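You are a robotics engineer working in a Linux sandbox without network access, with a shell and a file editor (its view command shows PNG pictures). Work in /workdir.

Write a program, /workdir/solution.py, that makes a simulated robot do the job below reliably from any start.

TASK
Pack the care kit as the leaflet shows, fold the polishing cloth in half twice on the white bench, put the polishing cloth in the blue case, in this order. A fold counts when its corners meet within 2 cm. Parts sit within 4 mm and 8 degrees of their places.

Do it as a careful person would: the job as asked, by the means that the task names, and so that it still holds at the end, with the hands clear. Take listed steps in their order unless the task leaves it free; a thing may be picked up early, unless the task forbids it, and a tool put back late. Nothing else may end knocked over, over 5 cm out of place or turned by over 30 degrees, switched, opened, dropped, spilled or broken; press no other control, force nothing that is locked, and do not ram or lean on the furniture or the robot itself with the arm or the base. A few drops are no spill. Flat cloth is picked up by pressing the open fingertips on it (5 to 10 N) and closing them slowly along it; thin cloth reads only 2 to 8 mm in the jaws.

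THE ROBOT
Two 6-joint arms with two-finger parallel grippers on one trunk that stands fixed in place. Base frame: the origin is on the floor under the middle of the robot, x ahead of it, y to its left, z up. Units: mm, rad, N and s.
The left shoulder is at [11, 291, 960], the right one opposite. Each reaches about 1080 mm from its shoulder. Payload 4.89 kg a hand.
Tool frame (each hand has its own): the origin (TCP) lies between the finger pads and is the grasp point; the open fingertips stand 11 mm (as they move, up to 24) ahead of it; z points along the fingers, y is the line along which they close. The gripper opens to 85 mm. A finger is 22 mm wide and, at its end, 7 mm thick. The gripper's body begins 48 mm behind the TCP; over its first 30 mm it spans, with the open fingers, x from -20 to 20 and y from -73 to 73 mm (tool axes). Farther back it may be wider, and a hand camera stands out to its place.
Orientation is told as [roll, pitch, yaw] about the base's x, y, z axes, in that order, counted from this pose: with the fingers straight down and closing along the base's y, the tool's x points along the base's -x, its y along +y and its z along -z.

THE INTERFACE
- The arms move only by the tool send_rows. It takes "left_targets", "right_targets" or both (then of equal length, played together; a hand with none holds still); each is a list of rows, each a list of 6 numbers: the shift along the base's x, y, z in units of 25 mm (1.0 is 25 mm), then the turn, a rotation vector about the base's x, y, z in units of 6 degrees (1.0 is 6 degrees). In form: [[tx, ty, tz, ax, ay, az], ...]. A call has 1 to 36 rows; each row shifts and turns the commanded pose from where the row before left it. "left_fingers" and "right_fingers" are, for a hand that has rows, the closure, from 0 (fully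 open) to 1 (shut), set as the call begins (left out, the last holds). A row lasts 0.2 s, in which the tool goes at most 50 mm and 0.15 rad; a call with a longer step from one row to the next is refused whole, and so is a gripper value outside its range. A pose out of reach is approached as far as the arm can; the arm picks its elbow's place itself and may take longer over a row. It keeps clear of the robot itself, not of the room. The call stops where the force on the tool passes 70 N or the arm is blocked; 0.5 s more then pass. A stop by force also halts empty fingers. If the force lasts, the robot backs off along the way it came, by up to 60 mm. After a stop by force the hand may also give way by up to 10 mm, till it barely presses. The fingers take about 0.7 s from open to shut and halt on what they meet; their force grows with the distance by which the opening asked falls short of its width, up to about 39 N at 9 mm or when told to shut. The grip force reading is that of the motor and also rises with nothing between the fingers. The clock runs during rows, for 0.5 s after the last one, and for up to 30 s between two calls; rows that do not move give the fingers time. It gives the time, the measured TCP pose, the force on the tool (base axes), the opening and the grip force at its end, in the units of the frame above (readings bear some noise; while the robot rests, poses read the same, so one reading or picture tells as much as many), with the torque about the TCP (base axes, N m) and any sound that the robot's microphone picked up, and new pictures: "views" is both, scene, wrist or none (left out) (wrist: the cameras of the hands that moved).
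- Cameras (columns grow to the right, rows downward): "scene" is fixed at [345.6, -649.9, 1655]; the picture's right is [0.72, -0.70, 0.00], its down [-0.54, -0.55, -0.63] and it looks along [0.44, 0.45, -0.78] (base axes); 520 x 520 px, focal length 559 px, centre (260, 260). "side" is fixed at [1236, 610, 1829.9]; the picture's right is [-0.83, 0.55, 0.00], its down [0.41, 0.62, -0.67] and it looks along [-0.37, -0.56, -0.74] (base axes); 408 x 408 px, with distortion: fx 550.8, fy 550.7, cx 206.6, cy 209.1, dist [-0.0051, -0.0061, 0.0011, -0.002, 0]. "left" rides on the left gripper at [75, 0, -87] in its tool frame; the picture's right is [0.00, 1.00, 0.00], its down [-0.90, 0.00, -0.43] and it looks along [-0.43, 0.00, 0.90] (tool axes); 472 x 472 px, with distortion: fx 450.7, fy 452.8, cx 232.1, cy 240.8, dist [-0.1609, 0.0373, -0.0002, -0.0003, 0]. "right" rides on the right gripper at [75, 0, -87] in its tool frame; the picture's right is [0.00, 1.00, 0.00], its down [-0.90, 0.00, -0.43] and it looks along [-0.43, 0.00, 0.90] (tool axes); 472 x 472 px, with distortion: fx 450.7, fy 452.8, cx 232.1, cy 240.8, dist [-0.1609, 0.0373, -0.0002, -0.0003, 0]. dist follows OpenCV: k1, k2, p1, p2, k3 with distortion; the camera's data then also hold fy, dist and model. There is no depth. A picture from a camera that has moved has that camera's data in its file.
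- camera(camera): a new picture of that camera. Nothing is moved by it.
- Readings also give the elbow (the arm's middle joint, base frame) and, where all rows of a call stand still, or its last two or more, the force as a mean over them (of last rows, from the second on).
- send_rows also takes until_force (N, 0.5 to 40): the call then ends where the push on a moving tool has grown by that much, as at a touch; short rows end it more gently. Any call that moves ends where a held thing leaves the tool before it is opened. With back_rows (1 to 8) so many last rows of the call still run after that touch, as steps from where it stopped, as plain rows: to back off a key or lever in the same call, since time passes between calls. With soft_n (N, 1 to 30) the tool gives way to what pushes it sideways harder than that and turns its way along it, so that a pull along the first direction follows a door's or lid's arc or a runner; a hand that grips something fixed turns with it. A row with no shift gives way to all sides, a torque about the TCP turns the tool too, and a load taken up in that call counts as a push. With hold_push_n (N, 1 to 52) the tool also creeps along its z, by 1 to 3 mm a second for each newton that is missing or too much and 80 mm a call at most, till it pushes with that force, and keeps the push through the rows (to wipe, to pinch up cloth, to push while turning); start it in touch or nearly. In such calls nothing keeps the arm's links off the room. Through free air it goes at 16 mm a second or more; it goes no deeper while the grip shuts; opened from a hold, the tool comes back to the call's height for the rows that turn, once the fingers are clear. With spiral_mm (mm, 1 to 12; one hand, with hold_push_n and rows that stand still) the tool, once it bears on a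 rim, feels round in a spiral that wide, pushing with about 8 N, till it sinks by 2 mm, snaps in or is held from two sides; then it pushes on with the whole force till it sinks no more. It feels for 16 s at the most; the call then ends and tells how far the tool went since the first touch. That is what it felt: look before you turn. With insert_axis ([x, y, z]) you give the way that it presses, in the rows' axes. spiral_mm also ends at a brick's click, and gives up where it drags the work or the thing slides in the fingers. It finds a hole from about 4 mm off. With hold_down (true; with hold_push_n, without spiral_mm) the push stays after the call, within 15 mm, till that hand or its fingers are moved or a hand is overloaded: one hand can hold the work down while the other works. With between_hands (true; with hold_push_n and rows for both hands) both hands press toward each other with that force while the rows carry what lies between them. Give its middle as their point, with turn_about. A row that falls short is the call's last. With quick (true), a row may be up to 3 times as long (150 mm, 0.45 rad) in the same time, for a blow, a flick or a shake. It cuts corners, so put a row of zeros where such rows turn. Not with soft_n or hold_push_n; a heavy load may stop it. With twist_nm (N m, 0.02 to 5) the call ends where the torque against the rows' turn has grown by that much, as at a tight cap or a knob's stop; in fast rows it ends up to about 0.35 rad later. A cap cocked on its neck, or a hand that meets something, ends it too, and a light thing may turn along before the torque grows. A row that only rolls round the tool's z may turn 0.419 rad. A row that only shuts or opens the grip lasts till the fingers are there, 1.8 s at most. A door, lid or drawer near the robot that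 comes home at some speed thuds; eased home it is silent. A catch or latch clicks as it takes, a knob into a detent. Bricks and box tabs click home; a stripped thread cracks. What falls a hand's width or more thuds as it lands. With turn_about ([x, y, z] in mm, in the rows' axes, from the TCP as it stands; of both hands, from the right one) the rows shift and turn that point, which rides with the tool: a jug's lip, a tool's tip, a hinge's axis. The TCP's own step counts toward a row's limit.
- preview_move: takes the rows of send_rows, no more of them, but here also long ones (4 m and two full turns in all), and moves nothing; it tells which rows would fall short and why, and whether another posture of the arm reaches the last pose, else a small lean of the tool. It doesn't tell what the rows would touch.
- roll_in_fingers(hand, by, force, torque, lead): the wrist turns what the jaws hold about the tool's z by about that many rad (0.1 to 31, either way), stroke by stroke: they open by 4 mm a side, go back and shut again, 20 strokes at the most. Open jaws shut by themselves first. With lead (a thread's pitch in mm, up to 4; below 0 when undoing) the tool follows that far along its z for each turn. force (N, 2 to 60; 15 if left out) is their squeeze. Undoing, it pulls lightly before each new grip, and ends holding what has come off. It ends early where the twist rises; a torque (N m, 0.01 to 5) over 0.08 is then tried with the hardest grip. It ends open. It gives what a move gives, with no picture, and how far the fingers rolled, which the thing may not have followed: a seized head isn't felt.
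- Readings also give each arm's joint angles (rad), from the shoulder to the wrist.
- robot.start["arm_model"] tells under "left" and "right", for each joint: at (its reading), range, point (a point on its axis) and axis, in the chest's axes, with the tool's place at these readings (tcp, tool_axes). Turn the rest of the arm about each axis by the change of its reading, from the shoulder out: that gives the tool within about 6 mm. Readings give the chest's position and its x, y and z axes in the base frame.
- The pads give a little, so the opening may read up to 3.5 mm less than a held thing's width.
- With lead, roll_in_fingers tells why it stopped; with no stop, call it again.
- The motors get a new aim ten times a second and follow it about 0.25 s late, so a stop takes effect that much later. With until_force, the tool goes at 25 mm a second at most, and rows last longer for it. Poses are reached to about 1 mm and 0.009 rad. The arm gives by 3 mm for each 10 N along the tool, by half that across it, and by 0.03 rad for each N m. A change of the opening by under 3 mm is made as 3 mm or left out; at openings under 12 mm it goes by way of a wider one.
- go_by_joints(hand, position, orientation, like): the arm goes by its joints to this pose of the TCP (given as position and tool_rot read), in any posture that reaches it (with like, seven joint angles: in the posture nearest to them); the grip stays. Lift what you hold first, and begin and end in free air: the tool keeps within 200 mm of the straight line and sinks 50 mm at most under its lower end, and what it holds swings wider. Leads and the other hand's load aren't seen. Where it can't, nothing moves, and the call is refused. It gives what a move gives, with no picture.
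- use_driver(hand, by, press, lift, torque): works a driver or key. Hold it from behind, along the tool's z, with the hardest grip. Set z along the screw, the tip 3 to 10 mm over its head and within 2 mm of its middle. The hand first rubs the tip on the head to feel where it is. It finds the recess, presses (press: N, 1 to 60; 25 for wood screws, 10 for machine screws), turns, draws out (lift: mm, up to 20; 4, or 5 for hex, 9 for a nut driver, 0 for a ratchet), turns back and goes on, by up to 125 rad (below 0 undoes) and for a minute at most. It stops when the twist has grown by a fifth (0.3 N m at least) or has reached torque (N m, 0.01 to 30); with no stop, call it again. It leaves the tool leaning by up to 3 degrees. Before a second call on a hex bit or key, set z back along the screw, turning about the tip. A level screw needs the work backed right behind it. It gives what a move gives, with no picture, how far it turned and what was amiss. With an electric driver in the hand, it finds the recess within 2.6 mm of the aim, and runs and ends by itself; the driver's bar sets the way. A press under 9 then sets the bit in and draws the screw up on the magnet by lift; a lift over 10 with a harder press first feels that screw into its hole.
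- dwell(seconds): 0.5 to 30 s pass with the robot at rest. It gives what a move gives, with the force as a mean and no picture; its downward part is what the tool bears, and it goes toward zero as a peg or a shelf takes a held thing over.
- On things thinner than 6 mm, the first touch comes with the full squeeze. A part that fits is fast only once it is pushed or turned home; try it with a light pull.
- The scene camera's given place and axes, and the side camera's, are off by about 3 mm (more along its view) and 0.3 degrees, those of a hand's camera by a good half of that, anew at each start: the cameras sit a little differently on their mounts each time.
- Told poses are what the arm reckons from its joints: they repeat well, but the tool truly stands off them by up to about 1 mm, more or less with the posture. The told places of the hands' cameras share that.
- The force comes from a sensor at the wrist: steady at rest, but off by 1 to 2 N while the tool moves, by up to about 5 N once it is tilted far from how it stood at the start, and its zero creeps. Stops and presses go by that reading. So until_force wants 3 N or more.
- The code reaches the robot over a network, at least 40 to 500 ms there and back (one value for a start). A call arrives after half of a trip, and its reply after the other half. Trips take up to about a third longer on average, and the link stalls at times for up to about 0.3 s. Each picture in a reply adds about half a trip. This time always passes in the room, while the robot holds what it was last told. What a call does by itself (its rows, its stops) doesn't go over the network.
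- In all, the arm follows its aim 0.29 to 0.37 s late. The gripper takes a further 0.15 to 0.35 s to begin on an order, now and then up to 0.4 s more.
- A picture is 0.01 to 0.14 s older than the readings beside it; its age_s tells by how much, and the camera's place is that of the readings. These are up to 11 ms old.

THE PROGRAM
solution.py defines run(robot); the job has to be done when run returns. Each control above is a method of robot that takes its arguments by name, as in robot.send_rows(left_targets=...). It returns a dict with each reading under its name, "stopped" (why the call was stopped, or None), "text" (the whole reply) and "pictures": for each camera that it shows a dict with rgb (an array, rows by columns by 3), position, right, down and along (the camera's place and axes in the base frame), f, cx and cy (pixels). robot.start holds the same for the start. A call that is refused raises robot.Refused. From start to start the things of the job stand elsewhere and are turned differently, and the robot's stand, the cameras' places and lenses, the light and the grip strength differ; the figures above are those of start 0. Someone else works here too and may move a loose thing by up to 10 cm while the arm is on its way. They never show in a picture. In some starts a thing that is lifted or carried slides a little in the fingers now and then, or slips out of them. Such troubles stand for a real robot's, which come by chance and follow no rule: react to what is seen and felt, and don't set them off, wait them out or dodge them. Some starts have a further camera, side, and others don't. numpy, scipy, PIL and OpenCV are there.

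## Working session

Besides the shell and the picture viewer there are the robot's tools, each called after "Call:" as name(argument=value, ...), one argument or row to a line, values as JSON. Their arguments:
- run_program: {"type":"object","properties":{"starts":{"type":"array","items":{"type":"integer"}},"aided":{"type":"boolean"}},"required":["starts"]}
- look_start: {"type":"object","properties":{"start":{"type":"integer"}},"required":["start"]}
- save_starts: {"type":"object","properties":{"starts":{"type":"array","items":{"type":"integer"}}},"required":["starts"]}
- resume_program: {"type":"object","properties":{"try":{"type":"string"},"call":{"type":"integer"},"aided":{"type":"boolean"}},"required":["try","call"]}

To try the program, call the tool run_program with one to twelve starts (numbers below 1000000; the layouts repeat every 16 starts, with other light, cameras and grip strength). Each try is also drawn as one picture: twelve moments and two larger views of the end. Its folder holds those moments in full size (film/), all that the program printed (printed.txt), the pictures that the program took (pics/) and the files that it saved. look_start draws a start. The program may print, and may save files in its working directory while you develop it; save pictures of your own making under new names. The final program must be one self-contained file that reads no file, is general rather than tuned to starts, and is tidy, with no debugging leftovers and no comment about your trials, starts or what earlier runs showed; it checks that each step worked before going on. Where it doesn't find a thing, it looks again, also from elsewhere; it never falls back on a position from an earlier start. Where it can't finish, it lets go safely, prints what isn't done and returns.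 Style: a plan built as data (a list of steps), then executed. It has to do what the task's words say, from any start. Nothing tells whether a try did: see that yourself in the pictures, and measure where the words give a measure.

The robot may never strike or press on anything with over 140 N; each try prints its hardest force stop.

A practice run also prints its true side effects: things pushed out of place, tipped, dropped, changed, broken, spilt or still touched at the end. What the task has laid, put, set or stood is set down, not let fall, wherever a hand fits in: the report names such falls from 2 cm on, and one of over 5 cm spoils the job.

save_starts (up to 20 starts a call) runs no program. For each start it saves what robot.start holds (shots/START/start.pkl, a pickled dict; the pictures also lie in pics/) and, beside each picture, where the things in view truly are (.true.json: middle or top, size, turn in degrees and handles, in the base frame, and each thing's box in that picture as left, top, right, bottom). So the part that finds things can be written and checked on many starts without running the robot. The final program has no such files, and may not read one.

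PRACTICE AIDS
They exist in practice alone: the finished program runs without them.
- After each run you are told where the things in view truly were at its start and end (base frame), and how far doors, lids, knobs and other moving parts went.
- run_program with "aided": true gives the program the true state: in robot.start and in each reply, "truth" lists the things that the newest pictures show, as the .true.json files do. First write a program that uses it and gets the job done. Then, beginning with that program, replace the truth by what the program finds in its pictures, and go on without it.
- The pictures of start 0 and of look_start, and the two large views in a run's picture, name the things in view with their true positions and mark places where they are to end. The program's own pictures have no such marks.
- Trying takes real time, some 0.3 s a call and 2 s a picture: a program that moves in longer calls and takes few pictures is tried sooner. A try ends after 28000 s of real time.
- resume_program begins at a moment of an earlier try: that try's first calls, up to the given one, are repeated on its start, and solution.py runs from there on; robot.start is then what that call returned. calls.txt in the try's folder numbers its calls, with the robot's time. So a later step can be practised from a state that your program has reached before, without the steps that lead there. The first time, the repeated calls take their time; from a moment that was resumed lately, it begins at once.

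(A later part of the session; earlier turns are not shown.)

Call:
run_program(
  starts=[16,18,22,23],
  aided=true,
)

```text
start 16: the program ran to its end; ended at 153 s after 73 calls; force stops 0; side effects: none; picture: runs/023_start16/film.png
truly, at the start (base frame, mm): care case middle [815.0, -401.0, 752.0], turned -85.0 degrees; glass cleaner bottle middle [970.0, -164.0, 778.0], turned -120.0 degrees; brass gland middle [699.0, -196.0, 759.0], turned -137.0 degrees; grease tub middle [870.0, -186.0, 758.0], turned 66.0 degrees; stopping plug middle [612.0, -363.0, 754.0], turned 4.0 degrees; drying capsule middle [622.0, -228.0, 761.0], turned 98.0 degrees; touch-up paint pot middle [768.0, -155.0, 758.0], turned 46.0 degrees; polishing cloth middle [798.0, 104.0, 741.0], its own corners [[606.0, 265.0, 741.0], [640.0, -77.0, 741.0], [980.0, -50.0, 741.0], [947.0, 291.0, 741.0]], 100% lying open; white bench top [907.0, -50.0, 740.0], turned -90.0 degrees; blue case top [784.0, -404.0, 744.0], turned -85.0 degrees
truly, at the end (base frame, mm): care case middle [815.0, -401.0, 752.0], turned -85.0 degrees; glass cleaner bottle middle [970.0, -164.0, 778.0], turned -120.0 degrees; brass gland middle [699.0, -196.0, 759.0], turned -137.0 degrees; grease tub middle [870.0, -186.0, 758.0], turned 66.0 degrees; stopping plug middle [612.0, -363.0, 754.0], turned 4.0 degrees; drying capsule middle [622.0, -228.0, 761.0], turned 98.0 degrees; touch-up paint pot middle [768.0, -155.0, 758.0], turned 46.0 degrees; polishing cloth middle [783.0, -418.0, 751.0], its own corners [[693.0, -331.0, 745.0], [713.0, -342.0, 756.0], [693.0, -349.0, 752.0], [696.0, -352.0, 747.0]], 25% lying open; white bench top [907.0, -50.0, 740.0], turned -90.0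 degrees; blue case top [784.0, -404.0, 744.0], turned -85.0 degrees

start 18: the program ran to its end; ended at 62 s after 20 calls; force stops 0; side effects: ck cloth is still touched; picture: runs/023_start18/film.png
truly, at the start (base frame, mm): care case middle [700.0, -385.0, 752.0], turned 85.0 degrees; glass cleaner bottle middle [508.0, -124.0, 778.0], turned -10.0 degrees; brass gland middle [578.0, -185.0, 759.0], turned -127.0 degrees; grease tub middle [732.0, -196.0, 758.0], turned 38.0 degrees; stopping plug middle [501.0, -244.0, 754.0], turned 58.0 degrees; drying capsule middle [671.0, -187.0, 761.0], turned 70.0 degrees; touch-up paint pot middle [767.0, -131.0, 758.0], turned -59.0 degrees; polishing cloth middle [673.0, 155.0, 741.0], its own corners [[532.0, 362.0, 741.0], [471.0, 24.0, 741.0], [806.0, -43.0, 741.0], [867.0, 295.0, 741.0]], 100% lying open; white bench top [807.0, 0.0, 740.0], turned -90.0 degrees; blue case top [731.0, -387.0, 744.0], turned 85.0 degrees
truly, at the end (base frame, mm): care case middle [700.0, -385.0, 752.0], turned 85.0 degrees; glass cleaner bottle middle [508.0, -124.0, 778.0], turned -10.0 degrees; brass gland middle [578.0, -185.0, 759.0], turned -127.0 degrees; grease tub middle [732.0, -196.0, 758.0], turned 38.0 degrees; stopping plug middle [501.0, -244.0, 754.0], turned 58.0 degrees; drying capsule middle [671.0, -187.0, 761.0], turned 70.0 degrees; touch-up paint pot middle [767.0, -131.0, 758.0], turned -59.0 degrees; polishing cloth middle [601.0, 86.0, 741.0], its own corners [[783.0, 168.0, 742.0], [439.0, 169.0, 743.0], [429.0, 164.0, 729.0], [768.0, 166.0, 741.0]], 53% lying open; white bench top [807.0, 0.0, 740.0], turned -90.0 degrees; blue case top [731.0, -387.0, 744.0], turned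 85.0 degrees

start 22: the program ran to its end; ended at 159 s after 71 calls; force stops 0; side effects: none; picture: runs/023_start22/film.png
truly, at the start (base frame, mm): care case middle [740.0, -456.0, 752.0], turned -23.0 degrees; glass cleaner bottle middle [768.0, -183.0, 778.0], turned 35.0 degrees; brass gland middle [574.0, -163.0, 759.0], turned -7.0 degrees; grease tub middle [964.0, -234.0, 758.0], turned 131.0 degrees; stopping plug middle [858.0, -147.0, 754.0], turned -122.0 degrees; drying capsule middle [864.0, -227.0, 761.0], turned -180.0 degrees; touch-up paint pot middle [685.0, -150.0, 758.0], turned -164.0 degrees; polishing cloth middle [777.0, 79.0, 741.0], its own corners [[591.0, 247.0, 741.0], [612.0, -96.0, 741.0], [953.0, -82.0, 741.0], [933.0, 261.0, 741.0]], 100% lying open; white bench top [907.0, -50.0, 740.0], turned -90.0 degrees; blue case top [728.0, -485.0, 744.0], turned -23.0 degrees
truly, at the end (base frame, mm): care case middle [740.0, -456.0, 752.0], turned -23.0 degrees; glass cleaner bottle middle [768.0, -183.0, 778.0], turned 35.0 degrees; brass gland middle [574.0, -163.0, 759.0], turned -7.0 degrees; grease tub middle [964.0, -234.0, 758.0], turned 131.0 degrees; stopping plug middle [858.0, -147.0, 754.0], turned -122.0 degrees; drying capsule middle [864.0, -227.0, 761.0], turned -180.0 degrees; touch-up paint pot middle [685.0, -150.0, 758.0], turned -164.0 degrees; polishing cloth middle [759.0, -535.0, 757.0], its own corners [[738.0, -406.0, 745.0], [780.0, -620.0, 779.0], [761.0, -457.0, 745.0], [741.0, -428.0, 745.0]], 24% lying open; white bench top [907.0, -50.0, 740.0], turned -90.0 degrees; blue case top [728.0, -485.0, 744.0], turned -23.0 degrees

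start 23: the program ran to its end; ended at 56 s after 20 calls; force stops 0; side effects: ck cloth is still touched; picture: runs/023_start23/film.png
truly, at the start (base frame, mm): care case middle [656.0, -445.0, 752.0], turned 1.0 degrees; glass cleaner bottle middle [845.0, -246.0, 778.0], turned -112.0 degrees; brass gland middle [688.0, -246.0, 759.0], turned 56.0 degrees; grease tub middle [819.0, -182.0, 758.0], turned -77.0 degrees; stopping plug middle [733.0, -193.0, 754.0], turned 159.0 degrees; drying capsule middle [868.0, -390.0, 761.0], turned 100.0 degrees; touch-up paint pot middle [559.0, -234.0, 758.0], turned 43.0 degrees; polishing cloth middle [650.0, 48.0, 741.0], its own corners [[459.0, 209.0, 741.0], [491.0, -132.0, 741.0], [832.0, -107.0, 741.0], [800.0, 235.0, 741.0]], 100% lying open; white bench top [807.0, -100.0, 740.0], turned -90.0 degrees; blue case top [656.0, -476.0, 744.0], turned 1.0 degrees; leaflet middle [996.0, -98.0, 873.0], turned -93.0 degrees
truly, at the end (base frame, mm): care case middle [656.0, -445.0, 752.0], turned 1.0 degrees; glass cleaner bottle middle [845.0, -246.0, 778.0], turned -112.0 degrees; brass gland middle [688.0, -246.0, 759.0], turned 56.0 degrees; grease tub middle [819.0, -182.0, 758.0], turned -77.0 degrees; stopping plug middle [733.0, -193.0, 754.0], turned 159.0 degrees; drying capsule middle [868.0, -390.0, 761.0], turned 100.0 degrees; touch-up paint pot middle [559.0, -234.0, 758.0], turned 43.0 degrees; polishing cloth middle [601.0, 85.0, 741.0], its own corners [[783.0, 167.0, 742.0], [439.0, 168.0, 743.0], [428.0, 161.0, 731.0], [770.0, 164.0, 741.0]], 53% lying open; white bench top [807.0, -100.0, 740.0], turned -90.0 degrees; blue case top [656.0, -476.0, 744.0], turned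 1.0 degrees
```

```bash
cd /workdir; for d in runs/023_*; do echo == $d; cut -c1-260 $d/log.txt; done
```

```text
== runs/023_start16
variant 0 side
  shut None [4.50 1.70 765.8 6.70] [5.20 2.40 765.8 6.10]
fold1 [[885, 198, 742], [541, 200, 744], [528, 192, 732], [870, 195, 741]] d01 344 d23 342 d03 15 d12 19 all 357 open 0.53 top 752 t47
near {right:[533.0 32.0] left:[531.0 187.0]} 555.0
faces [3.20 [-10.9 1.00 0.10]] [3.20 [0.00 -1.00 0.30]]
hang [[565, 102, 747], [563, 110, 1091], [559, 102, 1106], [556, 102, 762]] d01 344 d23 344 d03 17 d12 17 all 359 open 0.04 top 1108 t80
laid [[572, 106, 741], [676, 111, 822], [674, 102, 836], [568, 97, 744]] d01 132 d23 140 d03 10 d12 17 all 140 open 0.29 top 838 t86
left free [580.7 103.0] 1.33
right free [580.1 -59.4] 1.22
place [603.4 25.4] -0.00 {left:20.0 right:18.0}
placed [[572, 106, 741], [604, 115, 762], [600, 106, 773], [568, 97, 743]] d01 39 d23 45 d03 10 d12 15 all 45 open 0.27 top 774 t93
fold2 [[572, 106, 741], [598, 111, 749], [573, 103, 745], [568, 97, 743]] d01 28 d23 8 d03 10 d12 27 all 34 open 0.27 top 769 t109
side [664.9 -65.8] 1.58
side shut 9.20 [664.1 -21.6 767.1]
got [[572, 106, 741], [599, 112, 749], [573, 103, 745], [568, 96, 743]] d01 29 d23 9 d03 11 d12 28 all 35 open 0.24 top 774 t127
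up [[590, 51, 784], [617, 53, 799], [591, 63, 803], [583, 59, 807]] d01 31 d23 10 d03 25 d12 28 all 35 open 0.07 top 967 t131
in [[693, -330, 745], [714, -344, 757], [693, -349, 755], [696, -352, 749]] d01 28 d23 7 d03 23 d12 22 all 28 open 0.24 top 783 t142
case [[693, -331, 745], [713, -342, 756], [693, -349, 752], [696, -352, 747]] d01 25 d23 7 d03 21 d12 22 all 25 open 0.25 top 776 t153
== runs/023_start18
variant 0.60 flip
  shut None [2.70 6.80 765.9 6.00] [4.40 4.00 765.4 8.30]
fold1 [[783, 168, 742], [439, 169, 743], [429, 164, 729], [768, 166, 741]] d01 344 d23 339 d03 15 d12 18 all 354 open 0.53 top 751 t52
near {right:[429.0 4.00] left:[441.0 167.0]} 455.0
hem None [[420.0 148.0 755.6] [421.8 22.4 738.6]]
TROUBLE Traceback (most recent call last):
  File "solution.py", line 1204, in run
    try: trial(robot)
         ~~~~~^^^^^^^
  File "solution.py", line 1244, in trial
    hem_pinch(cell, N, 0.77)
    ~~~~~~~~~^^^^^^^^^^^^^^^
  File "solution.py", line 1220, in hem_pinch
    if not ok: dbg('hem', rig.reply['stopped'], [rig.pose(h)[0] for h in N]); raise Trouble('reach')
                                                                              ^^^^^^^^^^^^^^^^^^^^^^
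<run_path>.Trouble: reach

== runs/023_start22
variant 0 flip
  shut None [2.30 27.0 765.8 7.20] [3.90 3.50 765.8 6.80]
fold1 [[884, 199, 742], [540, 199, 744], [528, 195, 735], [871, 195, 741]] d01 344 d23 343 d03 14 d12 16 all 356 open 0.53 top 751 t47
near {right:[531.0 31.0] left:[530.0 191.0]} 555.0
faces [1.60 [-1.10 -1.10 -0.60]] [2.30 [-0.30 1.80 0.80]]
hang [[580, 59, 741], [575, -78, 977], [561, 103, 1104], [556, 101, 760]] d01 273 d23 344 d03 52 d12 222 all 366 open 0.07 top 1108 t76
laid [[580, 58, 741], [760, -41, 747], [676, 103, 835], [558, 93, 742]] d01 206 d23 151 d03 41 d12 189 all 242 open 0.31 top 839 t83
left free [577.2 90.5] 1.29
right free [573.2 -63.5] 1.20
place [599.1 9.94] -0.03 {left:21.0 right:20.0}
placed [[579, 55, 741], [708, -58, 759], [600, 93, 768], [558, 94, 743]] d01 172 d23 49 d03 44 d12 186 all 214 open 0.26 top 776 t89
fold2 [[579, 54, 741], [693, -65, 759], [574, 95, 755], [537, 93, 735]] d01 166 d23 42 d03 58 d12 199 all 223 open 0.26 top 777 t105
K [[714.1 91.1] [541.1 91.1] [549.1 -67.9] [689.1 -93.9]] 3 2.25
  shut None [4.40 6.60 764.2 7.70]
up [[572, -3, 782], [626, -13, 1009], [587, 41, 824], [559, 24, 788]] d01 234 d23 49 d03 31 d12 197 all 234 open 0.09 top 1020 t134
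b -1.19
in [[738, -406, 745], [774, -598, 772], [761, -457, 745], [741, -428, 745]] d01 197 d23 35 d03 22 d12 144 all 197 open 0.22 top 790 t150
case [[738, -406, 745], [780, -620, 779], [761, -457, 745], [741, -428, 745]] d01 221 d23 35 d03 22 d12 168 all 221 open 0.24 top 787 t159
== runs/023_start23
variant 0.60 side
  shut None [3.20 3.90 765.5 7.20] [2.00 38.7 765.3 6.20]
fold1 [[783, 167, 742], [439, 168, 743], [428, 161, 731], [770, 164, 741]] d01 344 d23 342 d03 13 d12 18 all 355 open 0.53 top 751 t47
near {right:[427.0 2.00] left:[437.0 170.0]} 455.0
hem None [[419.8 150.8 754.1] [421.4 20.3 738.7]]
TROUBLE Traceback (most recent call last):
  File "solution.py", line 1204, in run
    try: trial(robot)
         ~~~~~^^^^^^^
  File "solution.py", line 1244, in trial
    hem_pinch(cell, N, 0.77)
    ~~~~~~~~~^^^^^^^^^^^^^^^
  File "solution.py", line 1220, in hem_pinch
    if not ok: dbg('hem', rig.reply['stopped'], [rig.pose(h)[0] for h in N]); raise Trouble('reach')
                                                                              ^^^^^^^^^^^^^^^^^^^^^^
<run_path>.Trouble: reach
```

```bash
cd /workdir && ls && ls runs | tail -20 && wc -l src/*.py x_common.py dev.py e19.py e18.py
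```

```text
D.py
L.py
__pycache__
chk.py
dev.py
e1.py
e10.py
e11.py
e12.py
e13.py
e14.py
e15.py
e16.py
e17.py
e18.py
e19.py
e2.py
e3.py
e4.py
e5.py
e6.py
e7.py
e8.py
e9.py
last.sh
lib0.py
mk.sh
pics
runs
sheet.py
shots
solution.py
src
start0
t1.py
t2.py
t3.py
t4.py
t5.py
t6.py
t7.py
t8.py
v
x_common.py
019_start20
019_start22
019_start23
019_start26
020_start16
020_start18
020_start22
020_start23
021_start16
021_start18
021_start22
021_start23
022_start16
022_start18
022_start22
022_start23
023_start16
023_start18
023_start22
023_start23
  194 src/a_base.py
  125 src/b_view.py
  301 src/c_kit.py
  399 src/d_pack.py
   34 src/e_cloth.py
   42 x_common.py
  106 dev.py
   89 e19.py
   60 e18.py
 1350 total
```

```bash
cd /workdir && cat src/a_base.py src/b_view.py
```

```text
import math
from dataclasses import dataclass, replace
from functools import lru_cache

import cv2
import numpy as np
from scipy import ndimage
from scipy.optimize import least_squares
from scipy.spatial.transform import Rotation

HANDS = ("left", "right")
UP = np.array([0.0, 0.0, 1.0])
TOOL_DOWN = np.diag([-1.0, 1.0, -1.0])
CAMERA_AT = np.array([75.0, 0.0, -87.0])
CAMERA_PITCH = math.atan2(0.43, 0.90)
MAX_OPENING = 85.0


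class Trouble(Exception):
    """A step that could not be done."""


# ---------------------------------------------------------------- geometry

def unit(v):
    return np.asarray(v, float) / np.linalg.norm(v)


def dist(a, b):
    return float(np.linalg.norm(np.asarray(a, float) - np.asarray(b, float)))


def heading(angle):
    return np.array([math.cos(angle), math.sin(angle)])


def bearing(v):
    return math.atan2(v[1], v[0])


def wrap(angle, period=2 * math.pi):
    return (angle + period / 2) % period - period / 2


def at(xy, z):
    return np.array([xy[0], xy[1], z], float)


def turn(vector):
    return Rotation.from_rotvec(vector).as_matrix()


def turn_between(a, b):
    return Rotation.from_matrix(b @ a.T).as_rotvec()


def tool(yaw=0.0, lean=0.0, towards=None):
    """Tool axes: fingers down, turned by yaw, their tips swung by lean towards a bearing."""
    towards = yaw if towards is None else towards
    return turn(lean * at(heading(towards - math.pi / 2), 0)) @ turn(yaw * UP) @ TOOL_DOWN


def tilt_and_yaw(axes):
    """Splits tool axes into a turn about the vertical and the tilt that follows it."""
    sideways = np.cross(-UP, axes[:, 2])
    tilt = sideways * math.atan2(np.linalg.norm(sideways), -axes[2, 2]) / max(np.linalg.norm(sideways), 1e-12)
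    return tilt, bearing(-(turn(-tilt) @ axes)[:, 0])


def aimed(target, distance, yaw, lean):
    """The tool pose at which its camera looks at a point from a distance."""
    axes = tool(yaw, lean)
    sight = axes @ [-math.sin(CAMERA_PITCH), 0, math.cos(CAMERA_PITCH)]
    return np.asarray(target, float) - sight * distance - axes @ CAMERA_AT, axes


# ---------------------------------------------------------------- arms

class Reach:
    """Closed-form joint angles of one arm in its working posture (elbow up)."""

    def __init__(self, model, chest):
        points = np.array(model["point"], float)
        self.mirror = np.diag([1.0, -np.sign(points[0, 1]), 1.0])
        self.base = self.mirror @ (points[0] + chest)
        axis = np.array(model["axis"][1], float)
        flat = lambda v: np.linalg.norm(v - (v @ axis) * axis)
        self.upper = flat(points[3] - points[1])
        self.fore = flat(points[4] - points[3])
        self.offset = abs((points[5] - points[0]) @ axis)
        along = np.array(model["axis"][6], float)
        link = points[6] - points[5]
        self.wrist = np.linalg.norm(link - (link @ along) * along)
        self.hand = abs((np.array(model["tcp"]) - points[5]) @ along)
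        self.roll_limit = model["range"][6][1]

    def joints(self, p, axes):
        """Spare reach in mm, wrist bend and wrist roll at a pose."""
        x, z = self.mirror @ axes[:, 0], self.mirror @ axes[:, 2]
        w = self.mirror @ p - self.hand * z - self.base
        radius = math.hypot(w[0], w[1])
        if radius < 2 * self.offset:
            return -1e3, 0.0, 0.0
        swing = bearing(w) - math.asin(self.offset / radius)
        side = at(heading(swing + math.pi / 2), 0)
        link = unit(np.cross(z, side))
        span = np.linalg.norm(w - self.offset * side - self.wrist * link)
        spare = min(self.upper + self.fore - span, span - 200.0)
        roll = math.atan2(np.cross(link, -x) @ z, link @ -x)
        return spare, math.asin(np.clip(side @ z, -1, 1)), roll

    def outward(self, xy):
        """The bearing of a place as seen from the arm's base."""
        return bearing(np.asarray(xy)[:2] - (self.mirror @ self.base)[:2])

    def slack(self, p, axes):
        """Above zero where the pose is reached with room to spare (about mm)."""
        spare, bend, roll = self.joints(np.asarray(p, float), axes)
        return min(spare - 6.0, 300 * (1.15 - abs(bend)), 300 * (self.roll_limit - 0.08 - abs(roll)))


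class Rig:
    """The robot, with the poses that its hands were last sent to."""

    def __init__(self, robot):
        self.robot = robot
        self.reply = robot.start
        chest = np.array(robot.start["chest position"], float)
        self.reach = {h: Reach(robot.start["arm_model"][h], chest) for h in HANDS}
        self.aim = {h: self.pose(h) for h in HANDS}

    def pose(self, hand):
        rpy = self.reply[hand + "_tool_rot"]
        return (np.array(self.reply[hand + "_position"], float),
                Rotation.from_euler("xyz", rpy).as_matrix() @ TOOL_DOWN)

    def opening(self, hand):
        return float(self.reply[hand + "_gripper_width"])

    def force(self, hand):
        return np.array(self.reply[hand + "_force"], float)

    def send(self, paths, openings=None, **options):
        """Plays poses, one a row, for one or both hands. Tells whether all were reached."""
        count = max(len(path) for path in paths.values())
        paths = {h: list(path) + [path[-1]] * (count - len(path)) for h, path in paths.items()}
        for first in range(0, count, 36):
            call = dict(options)
            for hand, path in paths.items():
                rows = []
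                for p, axes in path[first:first + 36]:
                    was, was_axes = self.aim[hand]
                    rows.append([float(v) for v in (*((p - was) / 25), *(np.degrees(turn_between(was_axes, axes)) / 6))])
                    self.aim[hand] = (np.array(p, float), axes)
                call[hand + "_targets"] = rows
                if openings and hand in openings and first == 0:
                    call[hand + "_fingers"] = float(np.clip(1 - openings[hand] / MAX_OPENING, 0, 1))
            self.reply = self.robot.send_rows(**call)
            astray = any(dist(self.pose(h)[0], self.aim[h][0]) > 8 for h in paths)
            if self.reply["stopped"] or astray or "hold_push_n" in options:
                for hand in paths:
                    self.aim[hand] = self.pose(hand)
                if self.reply["stopped"] or "hold_push_n" not in options:
                    return False
        return True

    def sweep(self, hand, start, end):
        """The pose as a function of the way from 0 to 1, turning the way round that the wrist allows."""
        (tilt0, yaw0), (tilt1, yaw1) = tilt_and_yaw(start[1]), tilt_and_yaw(end[1])
        short = wrap(yaw1 - yaw0)

        def way(swing):
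            return lambda t: (start[0] + t * (end[0] - start[0]),
                              turn(tilt0 + t * (tilt1 - tilt0)) @ turn((yaw0 + t * swing) * UP) @ TOOL_DOWN)

        rolls = [self.reach[hand].joints(*way(short)(t))[2] for t in np.linspace(0, 1, 7)]
        swing = short if np.abs(np.diff(rolls)).max() < math.pi else short - math.copysign(2 * math.pi, short)
        return way(swing), abs(swing) + dist(tilt0, tilt1)

    def glide(self, goals, step=45.0, openings=None, **options):
        """Moves one or both hands along straight lines, so that they arrive together."""
        goals = {h: (np.asarray(p, float), self.aim[h][1] if axes is None else axes) for h, (p, axes) in goals.items()}
        ways = {h: self.sweep(h, self.aim[h], goals[h]) for h in goals}
        count = max(math.ceil(max(dist(goals[h][0], self.aim[h][0]) / step, ways[h][1] / 0.14, 0.5)) for h in goals)
        return self.send({h: [ways[h][0](k / count) for k in range(1, count + 1)] for h in goals}, openings, **options)

    def move(self, hand, p, axes=None, step=45.0, opening=None, **options):
        return self.glide({hand: (p, axes)}, step, None if opening is None else {hand: opening}, **options)

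    def shift(self, hand, by, step=45.0, **options):
        return self.move(hand, self.aim[hand][0] + by, None, step, **options)

    def stay(self, hands, rows=1, openings=None, **options):
        return self.send({h: [self.aim[h]] * rows for h in hands}, openings, **options)


# ---------------------------------------------------------------- pictures

HUES = {"red": (2, 13), "orange": (25, 11), "amber": (35, 14), "yellow": (43, 13), "green": (140, 30),
        "cyan": (199, 12), "blue": (221, 11)}


def ramp(value, zero, one):
    return np.clip((value - zero) / (one - zero), 0, 1)


def grid(xs, ys, z):
    x, y = np.meshgrid(xs, ys, indexing="ij")
    return np.dstack([x, y, np.full(x.shape, float(z))])


def ring(radius, z, sides=36):
    angles = (np.arange(sides) + 0.5) * 2 * math.pi / sides
    return np.c_[radius * np.cos(angles), radius * np.sin(angles), np.full(sides, float(z))]


def bench_colour(picture):
    """The colour of the pale bench, by which a camera's cast is taken out."""
    pixels = np.asarray(picture["rgb"], np.float32)[::4, ::4].reshape(-1, 3)
    tint = np.ptp(pixels, axis=1) / (pixels.max(1) + 1)
    pale = pixels[tint <= max(0.25, tint.min())]
    return np.median(pale[pale.sum(1) >= 0.75 * np.percentile(pale.sum(1), 90)], 0)


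class View:
    """One picture with its camera; mount is a small correction (shift, turn) in the camera's axes."""

    def __init__(self, picture, white=None, mount=np.zeros(6)):
        own = bench_colour(picture)
        white = own if white is None else white * np.clip(own.sum() / white.sum(), 0.7, 1.3)
        self.rgb = np.float32(picture["rgb"] / white)
        u, _, vt = np.linalg.svd(np.array([picture[k] for k in ("right", "down", "along")], float).T)
        self.told = np.array(picture["position"], float), u @ vt
        self.focal = np.array([picture["f"], picture.get("fy", picture["f"])], float)
        self.centre = np.array([picture["cx"], picture["cy"]], float) - 0.5
        self.lens = np.array(picture.get("dist", [0.0] * 5), float)
        self.clear = np.ones(self.rgb.shape[:2], np.float32)
        self.maps = {}
        self.remount(mount)

    def remount(self, mount):
        self.position = self.told[0] + self.told[1] @ mount[:3]
        self.axes = self.told[1] @ turn(mount[3:])

    def hide(self, points, margin=3):
        """Marks the pixels that a convex body covers."""
        outline = cv2.convexHull(np.int32(np.round(self.project(points))))
        cv2.fillConvexPoly(self.clear, outline, 0.0)
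        cv2.polylines(self.clear, [outline], True, 0.0, 2 * margin + 1)

    def hide_fingers(self, p, axes, opening):
        for side in (-1, 1):
            for block in finger_blocks(opening):
                self.hide(p + (block * [1, side, 1]) @ axes.T)

    def shows(self, point):
        return self.sample(self.clear, np.array([[point]]))[0, 0] > 0.99

    def colour(self, name):
        """For each pixel, how far it has a named colour (0 to 1)."""
        if not self.maps:
            hue, saturation, value = cv2.split(cv2.cvtColor(cv2.GaussianBlur(self.rgb, (0, 0), 0.7), cv2.COLOR_RGB2HSV))
            vivid = ramp(saturation, 0.12, 0.62) * ramp(saturation * value, 0.04, 0.12)
            for key, (middle, width) in HUES.items():
                self.maps[key] = vivid * ramp(np.abs(wrap(hue - middle, 360)), width + 2, width - 2)
            self.maps["black"] = ramp(value, 0.6, 0.22) * ramp(saturation * value, 0.16, 0.08)
            self.maps["pale"] = ramp(self.rgb.min(-1), 0.25, 0.7) * ramp(saturation, 0.5, 0.15)
        return self.maps[name]

    def project(self, points):
        """Pixels of base-frame points; far outside the picture for those that can't be seen."""
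        local = (np.asarray(points, float) - self.position) @ self.axes
        depth = np.maximum(local[..., 2], 1e-3)
        x, y = np.clip(local[..., 0] / depth, -1.2, 1.2), np.clip(local[..., 1] / depth, -1.2, 1.2)
        k1, k2, p1, p2, k3 = self.lens
        r2 = x * x + y * y
        radial = 1 + r2 * (k1 + r2 * (k2 + r2 * k3))
        bent = np.stack([x * radial + 2 * p1 * x * y + p2 * (r2 + 2 * x * x),
                         y * radial + p1 * (r2 + 2 * y * y) + 2 * p2 * x * y], -1)
        return np.where(local[..., 2:] > 1, bent * self.focal + self.centre, -1e3)

    def rays(self, pixels):
        """Directions through pixels, in the camera's axes."""
        matrix = np.array([[self.focal[0], 0, self.centre[0]], [0, self.focal[1], self.centre[1]], [0, 0, 1]])
        flat = cv2.undistortPointsIter(np.asarray(pixels, float).reshape(-1, 1, 2), matrix, self.lens, None, None,
                                       (cv2.TERM_CRITERIA_COUNT, 20, 0)).reshape(-1, 2)
        return np.c_[flat, np.ones(len(flat))]

    def meet(self, rays, z):
        """Where rays in the camera's axes meet the level z."""
        rays = rays @ self.axes.T
        return self.position[:2] + rays[:, :2] * ((z - self.position[2]) / rays[:, 2])[:, None]

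    def locate(self, pixel, z):
        return self.meet(self.rays([pixel]), z)[0]

    def sample(self, image, points):
        """Values of an image of this view at a 2-D array of base-frame points; 0 outside it."""
        pixels = self.project(points).astype(np.float32)
        return cv2.remap(np.asarray(image, np.float32), pixels[..., 0], pixels[..., 1], cv2.INTER_LINEAR)

    def scale(self, point):
        """Pixels to the millimetre at a point."""
        return self.focal[0] / max((np.asarray(point) - self.position) @ self.axes[:, 2], 1.0)


def tip_ahead(opening):
    """How far the fingertips stand ahead of the TCP."""
    return float(np.interp(opening, [0, 20, 35, 52, 70, 85], [24.0, 24.0, 23.0, 20.5, 16.0, 11.0]))


def finger_blocks(opening):
    """Corners of the pad and of the links of the finger on the tool's +y side."""
    inner, tip = opening / 2, tip_ahead(opening)
    pad = [(x, y, z) for x in (-11, 11) for y, z in
           ((inner, tip), (inner + 7, tip), (inner + 9, tip - 38), (inner, tip - 38))]
    links = [(x, y, z) for x in (-14, 14) for y, z in
             ((inner + 3, tip - 36), (inner + 24, tip - 44), (inner + 30, -52), (inner / 3, -52))]
    return np.array(pad, float), np.array(links, float)
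```

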